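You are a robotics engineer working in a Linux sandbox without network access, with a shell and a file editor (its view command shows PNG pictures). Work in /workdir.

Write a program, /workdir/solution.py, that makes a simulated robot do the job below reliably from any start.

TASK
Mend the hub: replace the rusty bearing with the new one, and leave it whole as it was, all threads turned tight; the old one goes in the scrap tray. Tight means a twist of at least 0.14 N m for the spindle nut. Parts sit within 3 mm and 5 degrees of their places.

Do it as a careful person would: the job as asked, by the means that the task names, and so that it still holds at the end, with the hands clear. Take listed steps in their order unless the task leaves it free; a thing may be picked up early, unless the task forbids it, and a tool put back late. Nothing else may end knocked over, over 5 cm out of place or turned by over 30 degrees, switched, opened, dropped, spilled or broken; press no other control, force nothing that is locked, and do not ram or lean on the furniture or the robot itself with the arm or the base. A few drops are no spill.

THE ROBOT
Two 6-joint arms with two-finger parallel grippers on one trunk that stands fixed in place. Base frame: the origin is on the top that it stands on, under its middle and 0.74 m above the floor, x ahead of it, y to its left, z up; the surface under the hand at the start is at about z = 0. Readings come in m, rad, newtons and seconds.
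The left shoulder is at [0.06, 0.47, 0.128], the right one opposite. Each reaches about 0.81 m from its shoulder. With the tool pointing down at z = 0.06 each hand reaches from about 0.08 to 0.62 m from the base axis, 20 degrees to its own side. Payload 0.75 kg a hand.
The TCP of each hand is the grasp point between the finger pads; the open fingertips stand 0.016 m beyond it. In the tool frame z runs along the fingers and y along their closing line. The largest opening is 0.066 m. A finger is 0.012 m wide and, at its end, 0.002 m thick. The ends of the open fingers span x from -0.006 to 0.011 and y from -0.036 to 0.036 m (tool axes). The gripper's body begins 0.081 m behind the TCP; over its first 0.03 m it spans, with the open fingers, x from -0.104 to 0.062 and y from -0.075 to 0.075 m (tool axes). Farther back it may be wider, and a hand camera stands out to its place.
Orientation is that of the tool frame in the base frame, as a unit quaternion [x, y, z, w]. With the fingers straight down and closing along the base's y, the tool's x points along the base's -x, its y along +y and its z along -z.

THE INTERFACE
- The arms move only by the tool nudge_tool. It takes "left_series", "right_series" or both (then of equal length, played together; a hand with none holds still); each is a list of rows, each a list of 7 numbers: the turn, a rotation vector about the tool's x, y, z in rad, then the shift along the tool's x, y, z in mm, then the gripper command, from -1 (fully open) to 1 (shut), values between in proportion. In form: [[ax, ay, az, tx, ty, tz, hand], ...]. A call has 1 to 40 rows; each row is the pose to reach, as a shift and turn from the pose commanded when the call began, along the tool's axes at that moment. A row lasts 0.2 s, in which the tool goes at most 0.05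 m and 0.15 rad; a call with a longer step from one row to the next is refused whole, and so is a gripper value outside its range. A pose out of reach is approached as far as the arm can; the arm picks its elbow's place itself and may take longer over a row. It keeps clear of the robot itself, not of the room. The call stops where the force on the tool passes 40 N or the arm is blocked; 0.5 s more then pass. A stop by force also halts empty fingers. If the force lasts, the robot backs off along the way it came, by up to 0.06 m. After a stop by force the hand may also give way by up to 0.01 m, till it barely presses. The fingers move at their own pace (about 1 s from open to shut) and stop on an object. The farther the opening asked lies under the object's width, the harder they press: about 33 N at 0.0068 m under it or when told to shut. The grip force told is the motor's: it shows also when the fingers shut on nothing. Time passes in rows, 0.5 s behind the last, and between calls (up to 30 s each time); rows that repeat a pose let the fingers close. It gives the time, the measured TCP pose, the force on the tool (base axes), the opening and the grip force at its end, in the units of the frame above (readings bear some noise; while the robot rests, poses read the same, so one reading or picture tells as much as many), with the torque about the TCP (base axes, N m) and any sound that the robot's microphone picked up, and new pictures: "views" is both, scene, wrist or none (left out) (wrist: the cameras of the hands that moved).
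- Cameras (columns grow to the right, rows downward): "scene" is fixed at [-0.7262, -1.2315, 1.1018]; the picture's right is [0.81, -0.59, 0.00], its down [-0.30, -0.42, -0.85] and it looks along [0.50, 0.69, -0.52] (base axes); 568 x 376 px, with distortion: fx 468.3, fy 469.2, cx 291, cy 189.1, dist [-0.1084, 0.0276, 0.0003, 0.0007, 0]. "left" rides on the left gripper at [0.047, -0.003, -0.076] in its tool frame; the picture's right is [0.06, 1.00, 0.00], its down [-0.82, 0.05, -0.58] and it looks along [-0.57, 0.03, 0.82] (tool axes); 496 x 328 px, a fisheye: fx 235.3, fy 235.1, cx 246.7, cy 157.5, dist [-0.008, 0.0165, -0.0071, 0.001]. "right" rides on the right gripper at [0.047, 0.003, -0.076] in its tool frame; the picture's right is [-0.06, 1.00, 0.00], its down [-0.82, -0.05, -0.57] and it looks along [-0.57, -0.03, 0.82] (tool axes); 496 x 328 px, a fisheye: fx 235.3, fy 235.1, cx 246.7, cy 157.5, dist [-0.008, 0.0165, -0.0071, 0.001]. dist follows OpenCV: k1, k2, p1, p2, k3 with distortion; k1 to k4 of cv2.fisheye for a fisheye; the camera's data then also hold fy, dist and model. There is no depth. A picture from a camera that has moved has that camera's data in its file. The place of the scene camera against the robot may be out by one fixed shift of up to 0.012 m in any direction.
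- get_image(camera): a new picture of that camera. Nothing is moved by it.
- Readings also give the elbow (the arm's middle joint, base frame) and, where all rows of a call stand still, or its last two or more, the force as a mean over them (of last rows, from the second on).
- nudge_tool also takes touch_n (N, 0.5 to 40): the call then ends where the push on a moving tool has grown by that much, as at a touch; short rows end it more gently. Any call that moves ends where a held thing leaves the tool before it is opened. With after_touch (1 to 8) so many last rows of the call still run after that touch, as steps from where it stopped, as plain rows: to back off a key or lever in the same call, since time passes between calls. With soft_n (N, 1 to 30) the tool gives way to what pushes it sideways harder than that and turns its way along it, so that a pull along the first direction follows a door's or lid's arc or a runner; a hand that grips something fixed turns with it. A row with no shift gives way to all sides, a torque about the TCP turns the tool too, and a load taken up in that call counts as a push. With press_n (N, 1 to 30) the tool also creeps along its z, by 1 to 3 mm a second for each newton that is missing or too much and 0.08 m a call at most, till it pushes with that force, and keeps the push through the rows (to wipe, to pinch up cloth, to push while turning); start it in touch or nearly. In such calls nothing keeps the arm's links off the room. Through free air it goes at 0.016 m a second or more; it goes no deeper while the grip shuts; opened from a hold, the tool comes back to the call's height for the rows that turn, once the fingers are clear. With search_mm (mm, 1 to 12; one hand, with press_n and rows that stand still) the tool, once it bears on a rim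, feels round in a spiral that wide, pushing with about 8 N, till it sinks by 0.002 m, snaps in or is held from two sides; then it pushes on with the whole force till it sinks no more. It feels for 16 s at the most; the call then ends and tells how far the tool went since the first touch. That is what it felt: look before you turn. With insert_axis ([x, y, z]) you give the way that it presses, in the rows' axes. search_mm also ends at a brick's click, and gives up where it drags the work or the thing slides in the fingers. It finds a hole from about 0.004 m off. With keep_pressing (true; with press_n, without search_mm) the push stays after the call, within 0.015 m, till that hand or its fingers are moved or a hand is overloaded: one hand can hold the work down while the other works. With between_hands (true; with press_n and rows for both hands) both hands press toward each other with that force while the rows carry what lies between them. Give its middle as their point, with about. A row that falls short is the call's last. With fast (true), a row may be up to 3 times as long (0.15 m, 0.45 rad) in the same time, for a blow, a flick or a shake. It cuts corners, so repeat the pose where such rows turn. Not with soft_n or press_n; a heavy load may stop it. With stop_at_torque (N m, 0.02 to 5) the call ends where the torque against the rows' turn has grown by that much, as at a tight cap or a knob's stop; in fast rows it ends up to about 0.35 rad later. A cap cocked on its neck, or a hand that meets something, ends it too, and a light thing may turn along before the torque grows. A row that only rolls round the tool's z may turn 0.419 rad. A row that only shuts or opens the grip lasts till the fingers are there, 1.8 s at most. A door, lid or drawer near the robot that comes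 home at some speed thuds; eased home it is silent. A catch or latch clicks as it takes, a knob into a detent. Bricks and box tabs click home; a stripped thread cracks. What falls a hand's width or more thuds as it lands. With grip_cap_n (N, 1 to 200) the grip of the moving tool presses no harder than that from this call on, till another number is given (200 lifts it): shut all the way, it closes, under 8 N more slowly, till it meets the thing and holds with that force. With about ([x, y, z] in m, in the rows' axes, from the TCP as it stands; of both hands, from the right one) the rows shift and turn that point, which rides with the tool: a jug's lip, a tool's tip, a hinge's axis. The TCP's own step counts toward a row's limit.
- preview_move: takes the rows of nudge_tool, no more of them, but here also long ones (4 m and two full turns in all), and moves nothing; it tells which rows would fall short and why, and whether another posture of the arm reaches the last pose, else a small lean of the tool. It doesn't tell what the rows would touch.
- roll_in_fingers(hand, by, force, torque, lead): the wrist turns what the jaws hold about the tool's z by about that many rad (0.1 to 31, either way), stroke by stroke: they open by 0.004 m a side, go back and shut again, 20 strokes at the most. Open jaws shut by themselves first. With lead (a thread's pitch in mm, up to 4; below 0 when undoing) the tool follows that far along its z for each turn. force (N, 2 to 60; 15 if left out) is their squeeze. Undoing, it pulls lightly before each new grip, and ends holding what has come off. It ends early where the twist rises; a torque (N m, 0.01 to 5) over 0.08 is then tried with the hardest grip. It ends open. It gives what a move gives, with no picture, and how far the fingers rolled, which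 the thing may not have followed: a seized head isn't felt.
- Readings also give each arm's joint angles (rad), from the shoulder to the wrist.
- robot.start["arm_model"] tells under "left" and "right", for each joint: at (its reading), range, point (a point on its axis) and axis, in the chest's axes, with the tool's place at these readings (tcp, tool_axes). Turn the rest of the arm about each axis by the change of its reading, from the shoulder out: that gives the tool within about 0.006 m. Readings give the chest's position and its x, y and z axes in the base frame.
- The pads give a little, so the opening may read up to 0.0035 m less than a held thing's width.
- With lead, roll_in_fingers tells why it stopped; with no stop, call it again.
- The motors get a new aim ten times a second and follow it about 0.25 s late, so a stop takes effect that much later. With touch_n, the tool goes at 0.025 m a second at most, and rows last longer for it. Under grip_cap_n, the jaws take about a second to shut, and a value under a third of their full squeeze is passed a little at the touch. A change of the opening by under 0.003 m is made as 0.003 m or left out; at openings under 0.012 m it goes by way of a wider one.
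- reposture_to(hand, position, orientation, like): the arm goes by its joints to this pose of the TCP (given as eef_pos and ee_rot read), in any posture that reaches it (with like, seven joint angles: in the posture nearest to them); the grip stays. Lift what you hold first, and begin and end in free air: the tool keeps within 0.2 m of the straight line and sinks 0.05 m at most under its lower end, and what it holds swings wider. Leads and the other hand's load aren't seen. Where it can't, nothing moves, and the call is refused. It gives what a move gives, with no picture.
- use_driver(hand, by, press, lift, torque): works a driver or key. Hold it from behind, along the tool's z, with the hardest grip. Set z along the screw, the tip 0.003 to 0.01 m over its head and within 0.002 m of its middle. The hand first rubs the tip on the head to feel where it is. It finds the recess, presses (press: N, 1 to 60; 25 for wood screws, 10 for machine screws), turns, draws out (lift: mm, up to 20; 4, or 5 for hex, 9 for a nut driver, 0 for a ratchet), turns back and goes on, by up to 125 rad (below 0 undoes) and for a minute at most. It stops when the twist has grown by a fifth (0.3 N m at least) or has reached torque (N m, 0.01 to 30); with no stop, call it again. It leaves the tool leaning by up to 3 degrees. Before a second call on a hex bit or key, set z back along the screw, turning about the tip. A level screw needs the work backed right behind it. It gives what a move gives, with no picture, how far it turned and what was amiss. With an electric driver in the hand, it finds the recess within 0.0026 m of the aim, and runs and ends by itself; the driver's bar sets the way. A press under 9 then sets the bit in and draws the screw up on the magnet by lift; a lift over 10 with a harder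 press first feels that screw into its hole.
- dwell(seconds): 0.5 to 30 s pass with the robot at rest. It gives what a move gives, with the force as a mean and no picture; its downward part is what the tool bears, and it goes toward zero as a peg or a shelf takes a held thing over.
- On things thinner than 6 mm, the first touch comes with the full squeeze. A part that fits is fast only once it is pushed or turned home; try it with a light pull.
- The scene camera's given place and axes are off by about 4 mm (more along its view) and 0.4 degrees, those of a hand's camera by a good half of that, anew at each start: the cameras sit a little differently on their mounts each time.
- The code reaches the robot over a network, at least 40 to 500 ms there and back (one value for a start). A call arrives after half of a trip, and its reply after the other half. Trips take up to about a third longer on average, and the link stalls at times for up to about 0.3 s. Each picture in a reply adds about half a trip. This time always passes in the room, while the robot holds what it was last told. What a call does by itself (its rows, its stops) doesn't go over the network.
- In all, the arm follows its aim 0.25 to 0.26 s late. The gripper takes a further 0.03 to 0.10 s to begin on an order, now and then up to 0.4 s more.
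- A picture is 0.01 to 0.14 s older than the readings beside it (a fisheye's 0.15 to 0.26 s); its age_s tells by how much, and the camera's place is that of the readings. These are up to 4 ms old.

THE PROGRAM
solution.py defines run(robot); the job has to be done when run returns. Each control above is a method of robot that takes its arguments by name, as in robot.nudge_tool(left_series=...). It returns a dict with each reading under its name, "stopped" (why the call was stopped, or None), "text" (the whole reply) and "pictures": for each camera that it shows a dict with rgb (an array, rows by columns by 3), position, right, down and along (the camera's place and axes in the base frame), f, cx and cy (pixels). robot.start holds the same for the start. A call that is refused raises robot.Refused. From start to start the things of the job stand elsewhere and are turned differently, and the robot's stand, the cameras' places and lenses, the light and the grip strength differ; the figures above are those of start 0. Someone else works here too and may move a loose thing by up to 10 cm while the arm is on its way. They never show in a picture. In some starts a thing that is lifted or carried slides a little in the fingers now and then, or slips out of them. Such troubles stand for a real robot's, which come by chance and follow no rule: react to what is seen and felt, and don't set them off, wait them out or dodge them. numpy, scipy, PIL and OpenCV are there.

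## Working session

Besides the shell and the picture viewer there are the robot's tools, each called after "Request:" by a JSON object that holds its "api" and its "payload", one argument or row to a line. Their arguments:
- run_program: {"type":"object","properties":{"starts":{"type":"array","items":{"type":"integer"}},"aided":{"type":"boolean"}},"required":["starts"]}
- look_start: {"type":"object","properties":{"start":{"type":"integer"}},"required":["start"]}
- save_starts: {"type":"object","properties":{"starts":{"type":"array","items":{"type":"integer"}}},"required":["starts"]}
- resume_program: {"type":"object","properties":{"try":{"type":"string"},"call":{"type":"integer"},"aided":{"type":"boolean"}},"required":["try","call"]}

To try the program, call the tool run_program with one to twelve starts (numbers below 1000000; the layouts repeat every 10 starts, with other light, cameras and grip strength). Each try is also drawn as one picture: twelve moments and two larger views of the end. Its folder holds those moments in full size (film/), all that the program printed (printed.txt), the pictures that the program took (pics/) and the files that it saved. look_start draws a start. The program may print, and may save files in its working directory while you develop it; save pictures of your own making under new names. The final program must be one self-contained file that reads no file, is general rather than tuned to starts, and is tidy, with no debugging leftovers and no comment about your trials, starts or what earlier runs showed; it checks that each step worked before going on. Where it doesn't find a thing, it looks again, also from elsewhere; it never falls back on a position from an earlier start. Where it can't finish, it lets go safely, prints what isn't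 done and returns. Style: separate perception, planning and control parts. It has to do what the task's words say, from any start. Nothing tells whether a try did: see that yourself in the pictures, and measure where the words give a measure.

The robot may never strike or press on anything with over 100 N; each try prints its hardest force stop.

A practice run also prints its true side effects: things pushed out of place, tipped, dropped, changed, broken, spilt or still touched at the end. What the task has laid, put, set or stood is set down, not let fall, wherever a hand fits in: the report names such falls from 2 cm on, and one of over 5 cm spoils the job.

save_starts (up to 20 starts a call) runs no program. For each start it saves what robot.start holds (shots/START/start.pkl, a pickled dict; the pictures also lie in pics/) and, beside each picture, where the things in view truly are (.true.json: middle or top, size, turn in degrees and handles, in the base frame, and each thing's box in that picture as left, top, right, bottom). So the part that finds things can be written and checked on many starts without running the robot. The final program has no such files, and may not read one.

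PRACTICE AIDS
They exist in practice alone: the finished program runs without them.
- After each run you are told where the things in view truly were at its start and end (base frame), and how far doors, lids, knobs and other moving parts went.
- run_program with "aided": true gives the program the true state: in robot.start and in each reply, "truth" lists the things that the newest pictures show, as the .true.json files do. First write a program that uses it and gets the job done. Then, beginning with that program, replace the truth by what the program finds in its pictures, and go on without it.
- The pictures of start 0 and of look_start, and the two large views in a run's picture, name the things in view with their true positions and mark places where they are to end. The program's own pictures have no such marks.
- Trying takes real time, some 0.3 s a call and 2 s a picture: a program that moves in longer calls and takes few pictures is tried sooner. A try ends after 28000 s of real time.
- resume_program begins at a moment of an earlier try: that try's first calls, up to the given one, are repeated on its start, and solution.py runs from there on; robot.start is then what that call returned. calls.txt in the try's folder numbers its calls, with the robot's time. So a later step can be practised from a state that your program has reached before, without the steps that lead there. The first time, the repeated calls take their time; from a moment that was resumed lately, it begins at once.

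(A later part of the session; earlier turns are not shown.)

```bash
cd /workdir; awk '/=== step 11/,0' runs/083_start63/trace.txt | cut -c1-220 | head -110
```

```text
=== step 11 after call 295 take off the spacer
 295  > stow spacer
 295   > take spacer
 295    > reach_seat spacer
 300     . settle n5  l [161.5  51.2 112.4] off[0.4 0.2 0.3] F[ 1. -2.  5.] Tz-0.02 w0.0659
 301     . settle n1  l [161.5  50.4  89.4] off[ 0.5 -0.4  0.4] F[ 2. -2.  5.] Tz0.02 w0.0659
 301    < reach_seat P([160.4  53.3  61. ] tilt 0.0 yaw 0 s0.00)
 302    . jaws n1  l [160.8  50.6  86.7] off[-0.2 -0.2 -2.3] F[ 1. -2.  7.] Tz-0.01 w0.0234
 302    > draw_up
 303       .. l [160.9  51.   90.5] off[ 0.1  0.4 -0.2] F[ 0. -1. -8.] Tz0.00 w0.0234
 304       .. l [161.   50.5  93.8] off[ 0.2 -0.1 -0.9] F[ 0. -1. -8.] Tz-0.03 w0.0234
 305       .. l [160.7  50.5  97.5] off[-0.1 -0.1 -1.2] F[ 0. -0. -8.] Tz0.01 w0.0234
 306       .. l [161.   51.  100.7] off[ 0.2  0.4 -2. ] F[ 1. -2. -8.] Tz-0.02 w0.0234
 307     !! stopped in row 8 (left hand): the force on the tool passed its limit at 48 N (the readings are from after the stop); the commanded pose is now the measured one
 307 Mishap: the left arm was stopped on its way: stopped in row 8 (left hand): the force on the tool passed its limit at 48 N (the readings are from after the stop); the commanded pose is now the measured one.
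 307  > recover spacer
 309   . jaws n1  l [161.4  51.3 132.9] off[ 0.1 -0.3  0. ] F[ 1. -4.  0.] Tz0.01 w0.0234
 311   > locate spacer
 311    > examine spacer (P([160.4  53.3  61. ] tilt 0.0 yaw 0 s0.00) P([157.5  53.3  63.3] til 0.01 0.005
 315     . settle n1  l [149.1  34.6 199.4] off[0.2 0.1 0.2] F[-0.  5. -1.] Tz-0.04 w0.0659
 316     ~ fit pic 316 P([161.3  52.8  -0.1] tilt 0.0 yaw -0 s0.44) 
 320     . settle n1  l [172.4  73.6 199.1] off[ 0.5  1.6 -0.1] F[-5. 13. -6.] Tz0.05 w0.0659
 321     ~ fit pic 321 P([158.6  54.   -0.3] tilt 0.2 yaw -0 s0.49) 
 321     ~ fit_twice pic 321 P([166.3  50.1  63.3] tilt 11.5 yaw 131 s0.37) aring spacer d[6.3 0.1 2.3] t0 y93.0 | usty bearing d[ 6.3 -0.9 18.3] t0 y87.0
 321    < examine P([166.3  50.1  63.3] tilt 11.5 yaw 131 s0.37)
 321    > see_seat left spacer
 325     . settle n1  l [153.7  83.1 148.9] off[ 0.9 -1.8  2.9] F[ 1. -1.  5.] Tz0.03 w0.0659
 326     ~ fit pic 326 P([158.3  53.5  -0.1] tilt 0.2 yaw -0 s0.59) 
 326     ~ fit pic 326 P([158.5  52.8  60.1] tilt 0.0 yaw -0 s0.37) aring spacer d[-1.5  2.8 -0.9] t0 y93.0 | usty bearing d[-1.5  1.8 15.1] t0 y87.0
 326    < see_seat P([158.5  52.8  60.1] tilt 0.0 yaw -0 s0.24)
 326    > survey
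 336    < survey (   )
 336    ~ find_upright pic 336 P([0. 0. 0.] tilt 0.0 yaw 0 s0.00) 
 336    > find_changes (   ) spacer arr
 336    < find_changes ()
 336    > examine spacer (P([223.  -24.6  32. ] tilt 0.0 yaw 0 s0.00) P([208.5 -24.6  43.7] til 0.02 0.012
 340     . settle n1  l [201.5 -34.2 101.6] off[-0.6 -2.6 -0.4] F[ 1. -3.  6.] Tz0.02 w0.0659
 345    > examine spacer (P([175.4 -69.   32. ] tilt 0.0 yaw 0 s0.00) P([160.9 -69.   43.7] til 0.02 0.012
 351     . settle n1  r [197.  -74.3 102.7] off[0.4 0.8 0.7] F[1. 2. 5.] Tz-0.01 w0.0659
 356     . settle n1  r [154.4 -64.1 102.7] off[ 0.1 -1.2  0.7] F[-1.  2.  5.] Tz-0.02 w0.0659
 357     ~ fit_twice pic 357 P([166.8 -46.5  43.8] tilt 87.9 yaw 162 s0.30) 
 357    < examine P([166.8 -46.5  43.8] tilt 87.9 yaw 162 s0.30)
 357    > examine spacer (P([ 219.8 -116.6   32. ] tilt 0.0 yaw 0 s0.00) P([ 205.3 -116.6   43. 0.02 0.012
 361     . settle n1  r [ 238.6 -128.1  101.7] off[-1.2 -2.5 -0.3] F[1. 2. 6.] Tz0.06 w0.0659
 366     . settle n1  r [ 199.8 -105.7  104.2] off[0.1 1.8 2.2] F[1. 2. 5.] Tz0.01 w0.0659
 367     ~ fit_twice pic 367 P([204.8 -99.9  43.9] tilt 89.6 yaw 62 s0.24) 
 367    < examine P([204.8 -99.9  43.9] tilt 89.6 yaw 62 s0.24)
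 367    > examine spacer (P([267.4 -72.2  32. ] tilt 0.0 yaw 0 s0.00) P([252.9 -72.2  43.7] til 0.02 0.012
 371     . settle n1  r [287.3 -83.3 102.9] off[ 0.4 -0.9  0.9] F[1. 1. 5.] Tz-0.02 w0.0659
 376     . settle n1  r [248.5 -61.8 102.1] off[0.6 0.3 0.1] F[2. 0. 4.] Tz0.03 w0.0659
 377     ~ fit_twice pic 377 P([234.9 -52.1  43.4] tilt 89.8 yaw 0 s0.21) 
 377    < examine P([234.9 -52.1  43.4] tilt 89.8 yaw 0 s0.21)
 377  > stow spacer
 377   > take spacer
 377    > reach_for spacer
 377     > grasp left spacer P([166.3  50.1  63.3] tilt 11.5 yaw 131 s0.37) 0.043 (arr)
 377     < grasp (-0.7927 -0.2013)
 383     . settle n1  l [164.6  51.2 158.4] off[ 0.5 -1.   1.7] F[-1.  7.  1.] Tz0.02 w0.0659
 384     ~ fit pic 384 P([161.7  54.3  -0.2] tilt 0.4 yaw -0 s0.52) 
 384     ~ fit pic 384 P([164.4  49.4  62.7] tilt 11.5 yaw 129 s0.33) aring spacer d[ 4.4 -0.6  1.7] t0 y93.0 | usty bearing d[ 4.4 -1.6 17.7] t0 y87.0
 384 Mishap: the spacer is not where it was.
 384  > recover spacer
 387   > locate spacer
 387    > examine spacer (P([160.4  53.3  61. ] tilt 0.0 yaw 0 s0.00) P([157.5  53.3  63.3] til 0.01 0.005
 391     . settle n1  l [148.4  34.1 198.5] off[-0.5 -0.4 -0.7] F[-3. 15. -6.] Tz-0.06 w0.0659
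 392     ~ fit pic 392 P([161.7  52.6  -0.1] tilt 0.2 yaw 0 s0.43) 
 396     . settle n1  l [172.   71.7 200.1] off[ 0.1 -0.3  0.9] F[  4. -16.   4.] Tz0.02 w0.0659
 397     ~ fit pic 397 P([158.5  53.7   0. ] tilt 0.2 yaw 0 s0.50) 
 397     ~ fit_twice pic 397 P([163.9  46.6  63.4] tilt 11.6 yaw 127 s0.40) aring spacer d[ 3.9 -3.4  2.4] t0 y93.0 | usty bearing d[ 3.9 -4.4 18.4] t0 y87.0
 397    < examine P([163.9  46.6  63.4] tilt 11.6 yaw 127 s0.40)
 397    > see_seat left spacer
 401     . settle n1  l [153.8  84.4 147.3] off[ 1.  -0.5  1.3] F[ 1. -1.  5.] Tz0.04 w0.0659
 402     ~ fit pic 402 P([158.4  53.1  -0.1] tilt 0.1 yaw -0 s0.58) 
 402     ~ fit pic 402 P([158.1  53.7  60.5] tilt 0.1 yaw -0 s0.44) aring spacer d[-1.9  3.7 -0.5] t0 y93.0 | usty bearing d[-1.9  2.7 15.5] t0 y87.0
 402    < see_seat P([158.1  53.7  60.5] tilt 0.1 yaw -0 s0.31)
 402    > survey
 412    < survey (   )
 412    ~ find_upright pic 412 P([0. 0. 0.] tilt 0.0 yaw 0 s0.00) 
 412    > find_changes (   ) spacer arr
 412    < find_changes ()
 412    > examine spacer (P([223.  -24.6  32. ] tilt 0.0 yaw 0 s0.00) P([208.5 -24.6  43.7] til 0.02 0.012
 416     . settle n1  l [201.6 -31.8 103.3] off[-0.5 -0.2  1.3] F[  5. -22.   1.] Tz-0.04 w0.0659
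 421    > examine spacer (P([175.4 -69.   32. ] tilt 0.0 yaw 0 s0.00) P([160.9 -69.   43.7] til 0.02 0.012
 427     . settle n1  r [195.5 -73.9 102.5] off[-1.1  1.2  0.5] F[1. 3. 4.] Tz0.00 w0.0659
 432     . settle n1  r [153.2 -63.1 103.4] off[-1.1 -0.2  1.4] F[0. 2. 5.] Tz0.04 w0.0659
 433     ~ fit_twice pic 433 P([167.2 -46.1  43. ] tilt 88.6 yaw 160 s0.28) 
 433    < examine P([167.2 -46.1  43. ] tilt 88.6 yaw 160 s0.28)
 433    > examine spacer (P([ 219.8 -116.6   32. ] tilt 0.0 yaw 0 s0.00) P([ 205.3 -116.6   43. 0.02 0.012
 437     . settle n1  r [ 239.3 -126.4   99.6] off[-0.5 -0.8 -2.4] F[1. 2. 4.] Tz-0.02 w0.0659
 442     . settle n1  r [ 199.  -105.5  103.9] off[-0.7  2.   1.9] F[0. 2. 4.] Tz0.03 w0.0659
 443     ~ fit_twice pic 443 P([ 219.1 -104.2   43.7] tilt 89.6 yaw 89 s0.23) 
 443    < examine P([ 219.1 -104.2   43.7] tilt 89.6 yaw 89 s0.23)
 443    > examine spacer (P([267.4 -72.2  32. ] tilt 0.0 yaw 0 s0.00) P([252.9 -72.2  43.7] til 0.02 0.012
 447     . settle n1  r [288.3 -83.  104.4] off[ 1.4 -0.6  2.4] F[1. 3. 5.] Tz-0.01 w0.0659
 452     . settle n1  r [245.8 -62.1 103.1] off[-2.1 -0.   1.1] F[0. 1. 4.] Tz-0.06 w0.0659
 453     ~ fit_twice pic 453 P([264.1 -51.3  44.6] tilt 89.6 yaw -1 s0.25) 
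 453    < examine P([264.1 -51.3  44.6] tilt 89.6 yaw -1 s0.25)
 453  > stow spacer
 453   > take spacer
 453    > reach_for spacer
 453     > grasp left spacer P([163.9  46.6  63.4] tilt 11.6 yaw 127 s0.40) 0.043 (arr arr)
 453     < grasp (-4.047 0.2023)
 459     . settle n1  l [159.   52.1 155.1] off[ 0.  -0.7 -0.7] F[-1.  6.  2.] Tz0.02 w0.0659
 460     ~ fit pic 460 P([163.1  54.2  -0. ] tilt 0.7 yaw -0 s0.48) 
 460     ~ fit pic 460 P([166.   47.7  63.6] tilt 11.5 yaw 127 s0.35) aring spacer d[ 6.  -2.3  2.6] t0 y93.0 | usty bearing d[ 6.  -3.3 18.6] t0 y87.0
 460 Mishap: the spacer is not where it was.
 460  > recover spacer
 463   > locate spacer
 463    > examine spacer (P([160.4  53.3  61. ] tilt 0.0 yaw 0 s0.00) P([157.5  53.3  63.3] til 0.01 0.005
 467     . settle n1  l [148.8  34.6 198.8] off[-0.1  0.1 -0.4] F[  4. -18.   5.] Tz-0.04 w0.0659
```

```bash
cd /workdir && cat dev/vlib.py; ls runs/083_start63/pics | sed -n 1,400p | tr '\n' ' ' | cut -c1-1500
```

```text
import sys,json,glob,pickle,os
for f in sorted(glob.glob('/workdir/src/[012]*.py')): exec(open(f).read())
np.set_printoptions(precision=4, suppress=True, linewidth=200)
def loadpic(f):
    d=json.load(open(f[:-4]+'.json')); d['rgb']=cv2.imread(f)[:,:,::-1].copy(); return d
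def draw(pic,view,items,S=3,gamma=0.7,box=None,txt=''):
    im=(255*(pic['rgb'][:,:,::-1]/255.)**gamma).astype(np.uint8).copy()
    im[view.usable<0.5]=im[view.usable<0.5]*0.7+np.array([50,0,0])
    im=cv2.resize(im,None,fx=S,fy=S,interpolation=cv2.INTER_CUBIC); allp=[]
    for shape,pose in items:
        _,px,n=outline_in(view,shape,pose); off,w=nearest_edges(view,px,n,2.); allp.append(px)
        for u,o,ww in zip(px,off,w):
            if np.abs(u).max()<3000: cv2.circle(im,tuple(int(round((v+.5)*S-.5)) for v in u),1,(0,255,0) if ww>0.3 and abs(o)<0.9 else (0,0,255),-1 if S>2 else 0)
    if box is not None:
        c=(np.vstack(allp).min(0)+np.vstack(allp).max(0))/2; h,w_=pic['rgb'].shape[:2]
        x=int(np.clip(c[0]-box/2,0,w_-box)); y=int(np.clip(c[1]-box/2,0,h-box)); im=im[int(y*S):int(y*S)+int(box*S),int(x*S):int(x*S)+int(box*S)].copy()
    cv2.putText(im,txt,(3,14),0,0.45,(0,255,255),1)
    return im
def sheet(ims,cols,out='/workdir/tmp/m.png'):
    h=max(i.shape[0] for i in ims); w=max(i.shape[1] for i in ims)
    ims=[cv2.copyMakeBorder(i,0,h-i.shape[0],0,w-i.shape[1],0) for i in ims]
    while len(ims)%cols: ims.append(ims[0]*0)
    cv2.imwrite(out,np.vstack([np.hstack(ims[i:i+cols]) for i in range(0,len(ims),cols)]))
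def shapefit(make,theta,obs,spread,iters=6,fixed=(),sig=0.003):
    """obs: list of [view,pose]; fits shared shape parameters and the poses."""
    from scipy.optimize import least_squares
    names=[k for k in theta if k not in fixed]; th0=dict(theta); priors=[p for v,p in obs]
    for it in range(iters):
        sh=make(**theta); data=[]
        for v,p in obs:
            seen=sh.visible((v.camera.place-p.place)@p.axes); _,px,n=outline_in(v,sh,p); off,w=nearest_edges(v,px,n,3. if it<2 else 2. if it<4 else 1.5)
            data.append((seen,px+off[:,None]*n,n,np.sqrt(w)))
        def res(x):
            s=make(**{**theta,**{k:theta[k]+x[i]*1e-3 for i,k in enumerate(names)}}); out=[[(theta[k]+x[i]*1e-3-th0[k])/sig for i,k in enumerate(names)]]
            for j,((v,p),(seen,tg,n,w)) in enumerate(zip(obs,data)):
                d=x[len(names)+6*j:][:6]*[1e-3,1e-3,1e-3,1e-2,1e-2,1e-2]; q=Pose(p.place+d[:3],turn(d[3:])@p.axes)
                out+=[w*((v.project(q.apply(s.points[seen]))-tg)*n).sum(1), np.r_[q.place-priors[j].place,turn_vector(q.axes@priors[j].axes.T)]/spread*0.5]
            return np.concatenate(out)
        x=least_squares(res,np.zeros(len(names)+6*len(obs)),loss='soft_l1',f_scale=0.5,max_nfev=8,diff_step=None).x
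        theta={**theta,**{k:theta[k]+x[i]*1e-3 for i,k in enumerate(names)}}
        for j,o in enumerate(obs):
            d=x[len(names)+6*j:][:6]*[1e-3,1e-3,1e-3,1e-2,1e-2,1e-2]; o[1]=Pose(o[1].place+d[:3],turn(d[3:])@o[1].axes)
    print({k:round(v,4) for k,v in theta.items()})
    return theta
_M={}
def toolpose(r,side): return Pose(np.array(r[side+'_eef_pos']),Rotation.from_quat(r[side+'_ee_rot']).as_matrix())
def mount0(side,start=0):
    if (side,start) not in _M:
        S=pickle.load(open(f'/workdir/shots/{start}/start.pkl','rb')); t=toolpose(S,side); c=View(S['pictures'][side]).camera
        nom=Pose(t.axes.T@(c.place-t.place),t.axes.T@c.axes); _M[side,start]=(nom,calibrate_mount(S['pictures'][side],nom,0.066))
    return _M[side,start]
def oldlog(run):
    """views of the first dev harness (start 0)"""
    out=[]
    for tag,r in pickle.load(open(f'/workdir/runs/{run}/log.pkl','rb')):
        for side,pic in r['pictures'].items():
            if side=='scene' : continue
            nom,m=mount0(side); c=View(pic).camera; Rt=c.axes@nom.axes.T; t=Pose(c.place-Rt@nom.place,Rt)
            v=View(pic,Pose(t.apply(m.place),t.axes@m.axes)); w=r.get(side+'_gripper_width',0.066)
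            for o in finger_outlines(w): v.hide(t.apply(o))
            v.tool=t; v.pic=pic; v.side=side; v.truth={x['name']:x for x in r.get('truth') or [] if 'centre' in x}; out.append(v)
            if len(r['pictures'])>1: break
    return out
def survey_views(run):
    out=[]
    for o in pickle.load(open(f'/workdir/runs/{run}/views.pkl','rb')):
        t=Pose(**o['pose']); v=View(o['pic'],t.carry(Pose(**o['mount'])))
        for ol in finger_outlines(o['w']): v.hide(t.apply(ol))
        v.tool=t; v.pic=o['pic']; v.side=o['side']; v.tag=o['tag']; v.truth={x['name']:x for x in o['truth'] or [] if 'centre' in x}; out.append(v)
    return out
def logged(run):
    """fits.pkl entries with their views (picture files are numbered call + pictures so far)"""
    files=sorted((f for f in glob.glob(run+'/pics/*.png') if not os.path.basename(f).startswith('000')),key=lambda f:int(os.path.basename(f).split('_')[0]))
    nums=[int(os.path.basename(f).split('_')[0]) for f in files]
    calls=[int(l.split()[0]) for l in open(run+'/calls.txt') if 'get_image' in l][-len(files):]
    at=dict(zip(calls,files))
    for e in pickle.load(open(run+'/fits.pkl','rb')):
        if e['pic'] not in at: continue
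        pic=loadpic(at[e['pic']]); v=View(pic,Pose(**e['camera'])); v.usable=np.unpackbits(e['usable'])[:v.usable.size].reshape(v.usable.shape).astype(np.float32); v.pic=pic
        yield e,v

def twice(run):
    """fit_twice entries with their two views"""
    files=sorted((f for f in glob.glob(run+'/pics/*.png') if not os.path.basename(f).startswith('000')),key=lambda f:int(os.path.basename(f).split('_')[0]))
    at=dict(enumerate(f for f in files if 'scene' not in f)); parts={p.name:p for p in (CAP,NUT,WASHER,OUTER,HUB,SPACER,RUSTY,FRESH)}
    for e in pickle.load(open(run+'/fits.pkl','rb')):
        if e['name']!='fit_twice': continue
        vs=[]
        for c,cam,u in zip(e['pics'],e['cameras'],e['usables']):
            pic=loadpic(at[c]); v=View(pic,Pose(**cam)); v.usable=np.unpackbits(u)[:v.usable.size].reshape(v.usable.shape).astype(np.float32); v.pic=pic; vs.append(v)
        yield e,vs,parts[e['part']],[Pose(**g) for g in e['guesses']]
000_left.json 000_left.png 000_right.json 000_right.png 000_scene.json 000_scene.png 005_left.json 005_left.png 011_left.json 011_left.png 013_left.json 013_left.png 020_right.json 020_right.png 022_right.json 022_right.png 027_left.json 027_left.png 030_left.json 030_left.png 032_right.json 032_right.png 035_right.json 035_right.png 043_left.json 043_left.png 045_left.json 045_left.png 066_left.json 066_left.png 088_left.json 088_left.png 1006_left.json 1006_left.png 188_left.json 188_left.png 227_left.json 227_left.png 247_left.json 247_left.png 249_left.json 249_left.png 251_right.json 251_right.png 253_right.json 253_right.png 259_left.json 259_left.png 262_right.json 262_right.png 265_left.json 265_left.png 267_right.json 267_right.png 291_left.json 291_left.png 292_right.json 292_right.png 310_left.json 310_left.png 312_left.json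 312_left.png 314_right.json 314_right.png 317_right.json 317_right.png 324_right.json 324_right.png 328_right.json 328_right.png 336_left.json 336_left.png 340_left.json 340_left.png 362_left.json 362_left.png 368_left.json 368_left.png 373_left.json 373_left.png 378_left.json 378_left.png 380_left.json 380_left.png 382_right.json 382_right.png 384_right.json 384_right.png 389_left.json 389_left.png 402_right.json 402_right.png 407_right.json 407_right.png 412_right.json 412_right.png 417_right.json 417_right.png 423_right.json 423_right.png 428_right.json 428_right.png 435_left.json 435_left.png 444_left.json 444_left.png 449_left.json 449_lef
```

```bash
cd /workdir && awk '/=== step 11/,0' runs/083_start68/trace.txt | grep -v "settle n\|> examine\|~ fit pic.*) $" | cut -c1-200 | head -120
```

```text
=== step 11 after call 349 take off the spacer
 349  > stow spacer
 349   > take spacer
 349    > reach_seat spacer
 355    < reach_seat P([133.4  44.2  61. ] tilt 0.0 yaw 0 s0.00)
 356    . jaws n1  l [133.5  42.4  87.5] off[-0.3  0.7 -1.5] F[1. 2. 7.] Tz-0.04 w0.0233
 356    > draw_up
 357       .. l [133.3  43.1  89.9] off[-0.2  0.7 -1.6] F[-1. -1. -8.] Tz0.00 w0.0233
 358       .. l [133.3  43.2  93.1] off[-0.2  0.8 -2.4] F[-1. -1. -8.] Tz0.01 w0.0233
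 359       .. l [133.3  43.3  97.3] off[-0.2  0.9 -2.2] F[  0.  -3. -10.] Tz-0.02 w0.0233
 360       .. l [133.3  43.2 100.8] off[-0.2  0.8 -2.7] F[-0. -2. -8.] Tz-0.01 w0.0233
 361     > gauge
 362      W bearing spacer [0.14, 0.049, 0.149] tilt 0 yaw -91.0 was [0.14, 0.05, 0.075] -90.0
 362      ~ fit_held pic 362 P([134.   42.6 134.2] tilt 0.2 yaw 0 s0.57) aring spacer d[-6.  -6.4 -0.8] t0 y-91.0
 362   > park
 362    > set_down [10.0, 250.0, 0.0]
 364     !! stopped in row 7 (left hand): the held thing left the tool; the commanded pose is now the measured one heard: thud
 364 Mishap: the left arm was stopped on its way: stopped in row 7 (left hand): the held thing left the tool; the commanded pose is now the measured one.
 364  > recover spacer
 366   > locate spacer
 366    > survey
 370     W bearing spacer [0.191, 0.205, 0.012] tilt 90 yaw 115.0 was [0.14, 0.049, 0.149] -91.0
 376    < survey (   )
 376    ~ find_upright pic 376 P([185.4  96.3   0. ] tilt 0.0 yaw -0 s0.36) 
 376    > find_changes (   ) spacer arr
 376    < find_changes ([185.0, 205.0, 0.0])
 386     ~ fit_twice pic 386 P([188.3 205.5  13.7] tilt 89.7 yaw 115 s0.34) aring spacer d[-2.7  0.5 15.7] t90 y115.0
 386    < examine P([188.3 205.5  13.7] tilt 89.7 yaw 115 s0.34)
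 396     ~ fit_twice pic 396 P([175.2 102.   12.1] tilt 89.0 yaw 177 s0.18) 
 396    < examine P([175.2 102.   12.1] tilt 89.0 yaw 177 s0.18)
 408     ~ fit_twice pic 408 P([ -12.4 -178.7   12.8] tilt 89.9 yaw 87 s0.32) 
 408    < examine P([0. 0. 0.] tilt 0.0 yaw 0 s0.00)
 420     !! stopped in row 6 (left hand): the force on the tool passed its limit at 48 N (the readings are from after the stop) (hand on the other arm); the commanded pose is now the measured one
 420    > see_seat left spacer
 424     !! stopped in row 3 (left hand): the arm was blocked (hand on the other arm); the commanded pose is now the measured one
 435     ~ fit_twice pic 435 P([114.8 -83.8  42.4] tilt 87.3 yaw -55 s0.31) 
 435    < examine P([114.8 -83.8  42.4] tilt 87.3 yaw -55 s0.31)
 445     ~ fit_twice pic 445 P([  89.  -103.8   43. ] tilt 89.9 yaw -4 s0.21) 
 445    < examine P([  89.  -103.8   43. ] tilt 89.9 yaw -4 s0.21)
 455     ~ fit_twice pic 455 P([ 132.  -162.8   43.6] tilt 89.6 yaw 108 s0.24) 
 455    < examine P([ 132.  -162.8   43.6] tilt 89.6 yaw 108 s0.24)
 465     ~ fit_twice pic 465 P([ 155.6 -117.9   43.4] tilt 89.8 yaw -165 s0.28) 
 465    < examine P([ 155.6 -117.9   43.4] tilt 89.8 yaw -165 s0.28)
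 465 Mishap: the spacer is not to be seen.
 465  > recover spacer
 468   > locate spacer
 468    > survey
 479    < survey (   )
 479    ~ find_upright pic 479 P([  -7.  -172.2    0. ] tilt 0.0 yaw 0 s0.39) new bearing d[  3.  -12.2   0. ] t0 y-91.0
 479    > find_changes (   ) spacer arr
 479    < find_changes ([185.0, 205.0, 0.0] [80.0, 290.0, 0.0])
 489     ~ fit_twice pic 489 P([196.9 209.    9.7] tilt 89.2 yaw -73 s0.25) aring spacer d[ 5.9  4.  11.7] t90 y115.0
 489    < examine P([196.9 209.    9.7] tilt 89.2 yaw -73 s0.25)
 499     ~ fit_twice pic 499 P([ 50.9 298.9  11.3] tilt 89.9 yaw 131 s0.06) 
 499    < examine P([ 50.9 298.9  11.3] tilt 89.9 yaw 131 s0.06)
 511     W new bearing [-0.028, -0.233, 0.008] tilt 0 yaw -92.0 was [-0.01, -0.16, 0.008] -91.0
 511     ~ fit_twice pic 511 P([  -5.3 -170.6   13.6] tilt 89.4 yaw -45 s0.25) 
 511    < examine P([0. 0. 0.] tilt 0.0 yaw 0 s0.00)
 524     ~ fit_twice pic 524 P([174.3 102.   10.8] tilt 89.6 yaw -4 s0.04) 
 524    < examine P([174.3 102.   10.8] tilt 89.6 yaw -4 s0.04)
 534     ~ fit_twice pic 534 P([134.6  43.8  63.3] tilt 11.5 yaw -169 s0.25) usty bearing d[-5.4 -6.2 18.3] t0 y-93.0
 534    < examine P([134.6  43.8  63.3] tilt 11.5 yaw -169 s0.25)
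 534    > see_seat left spacer
 539     ~ fit pic 539 P([132.2  42.7  61.1] tilt 0.1 yaw -0 s0.24) usty bearing d[-7.8 -7.3 16.1] t0 y-93.0
 539    < see_seat P([132.2  42.7  61.1] tilt 0.1 yaw -0 s-0.09)
 551     ~ fit_twice pic 551 P([112.8 -84.1  43.1] tilt 89.4 yaw -47 s0.28) 
 551    < examine P([112.8 -84.1  43.1] tilt 89.4 yaw -47 s0.28)
 561     ~ fit_twice pic 561 P([  92.6 -116.3   44.1] tilt 89.7 yaw -18 s0.27) 
 561    < examine P([  92.6 -116.3   44.1] tilt 89.7 yaw -18 s0.27)
 571     ~ fit_twice pic 571 P([ 134.3 -161.7   43.6] tilt 89.6 yaw 111 s0.25) 
 571    < examine P([ 134.3 -161.7   43.6] tilt 89.6 yaw 111 s0.25)
 581     ~ fit_twice pic 581 P([ 155.5 -117.8   43.7] tilt 89.8 yaw -165 s0.32) 
 581    < examine P([ 155.5 -117.8   43.7] tilt 89.8 yaw -165 s0.32)
 581 Mishap: the spacer is not to be seen.
 581  > recover spacer
 584   > locate spacer
 584    > survey
 595    < survey (   )
 595    ~ find_upright pic 595 P([ -39.4 -237.8    0. ] tilt 0.0 yaw -0 s0.48) new bearing d[-11.4  -4.8   0. ] t0 y-92.0
 595    > find_changes (   ) spacer arr
 595    < find_changes ([185.0, 205.0, 0.0] [-50.0, -235.0, 0.0])
 605     ~ fit_twice pic 605 P([170.  228.9  12.5] tilt 89.9 yaw 119 s0.28) 
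 605    < examine P([170.  228.9  12.5] tilt 89.9 yaw 119 s0.28)
 617     ~ fit_twice pic 617 P([ -45.9 -251.1   14.1] tilt 89.8 yaw 38 s0.28) 
 617    < examine P([ -45.9 -251.1   14.1] tilt 89.8 yaw 38 s0.28)
 627     ~ fit_twice pic 627 P([ -32.  -245.9   14.1] tilt 89.7 yaw 112 s0.43) new bearing d[ -4.  -12.9  14.1] t0 y-92.0
 627    < examine P([ -32.  -245.9   14.1] tilt 89.7 yaw 112 s0.43)
 646     ~ fit_twice pic 646 P([205.2 100.1  12.1] tilt 90.0 yaw -3 s0.04) 
 646    < examine P([205.2 100.1  12.1] tilt 90.0 yaw -3 s0.04)
 656     ~ fit_twice pic 656 P([133.8  41.7  73.3] tilt 11.4 yaw -170 s0.21) 
 656    < examine P([133.8  41.7  73.3] tilt 11.4 yaw -170 s0.21)
 656    > see_seat left spacer
 661     ~ fit pic 661 P([132.   42.2  61.1] tilt 0.0 yaw -0 s0.23) usty bearing d[-8.  -7.8 16.1] t0 y-93.0
 661    < see_seat P([132.   42.2  61.1] tilt 0.0 yaw -0 s-0.12)
 673     ~ fit_twice pic 673 P([114.5 -82.   43.4] tilt 89.6 yaw -49 s0.26) 
 673    < examine P([114.5 -82.   43.4] tilt 89.6 yaw -49 s0.26)
 683     ~ fit_twice pic 683 P([  92.8 -115.    43.9] tilt 89.9 yaw -25 s0.24) 
 683    < examine P([  92.8 -115.    43.9] tilt 89.9 yaw -25 s0.24)
 693     ~ fit_twice pic 693 P([ 125.  -151.4   44. ] tilt 89.3 yaw -18 s0.20) 
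 693    < examine P([ 125.  -151.4   44. ] tilt 89.3 yaw -18 s0.20)
 703     ~ fit_twice pic 703 P([ 155.8 -118.3   43.8] tilt 90.0 yaw 13 s0.32) 
 703    < examine P([ 155.8 -118.3   43.8] tilt 90.0 yaw 13 s0.32)
 703  > stow spacer
 703   > take spacer
 703    > reach_for spacer
 703     > grasp right spacer P([ -32.  -245.9   14.1] tilt 89.7 yaw 112 s0.43) 0.043 ()
 703     < grasp (1.946 0)
 708     ~ fit pic 708 P([ -32.  -231.9   15.1] tilt 89.8 yaw 112 s0.32) new bearing d[-4.   1.1 15.1] t0 y-92.0
 708 Mishap: the spacer is not where it was.
 708  > recover spacer
 711   > locate spacer
 718     ~ fit_twice pic 718 P([ -29.8 -259.6   11.5] tilt 89.5 yaw -93 s0.36) 
 718    < examine P([ -29.8 -259.6   11.5] tilt 89.5 yaw -93 s0.36)
 718    > survey
 728    < survey (   )
 728    ~ find_upright pic 728 P([ -40.  -236.9    0. ] tilt 0.0 yaw -0 s0.46) new bearing d[-12.   -3.9   0. ] t0 y-92.0
 728    > find_changes (   ) spacer arr
 728    < find_changes ([185.0, 205.0, 0.0] [-50.0, -235.0, 0.0])
 739     ~ fit_twice pic 739 P([169.6 228.5  12.1] tilt 89.4 yaw -65 s0.28) 
 739    < examine P([169.6 228.5  12.1] tilt 89.4 yaw -65 s0.28)
```

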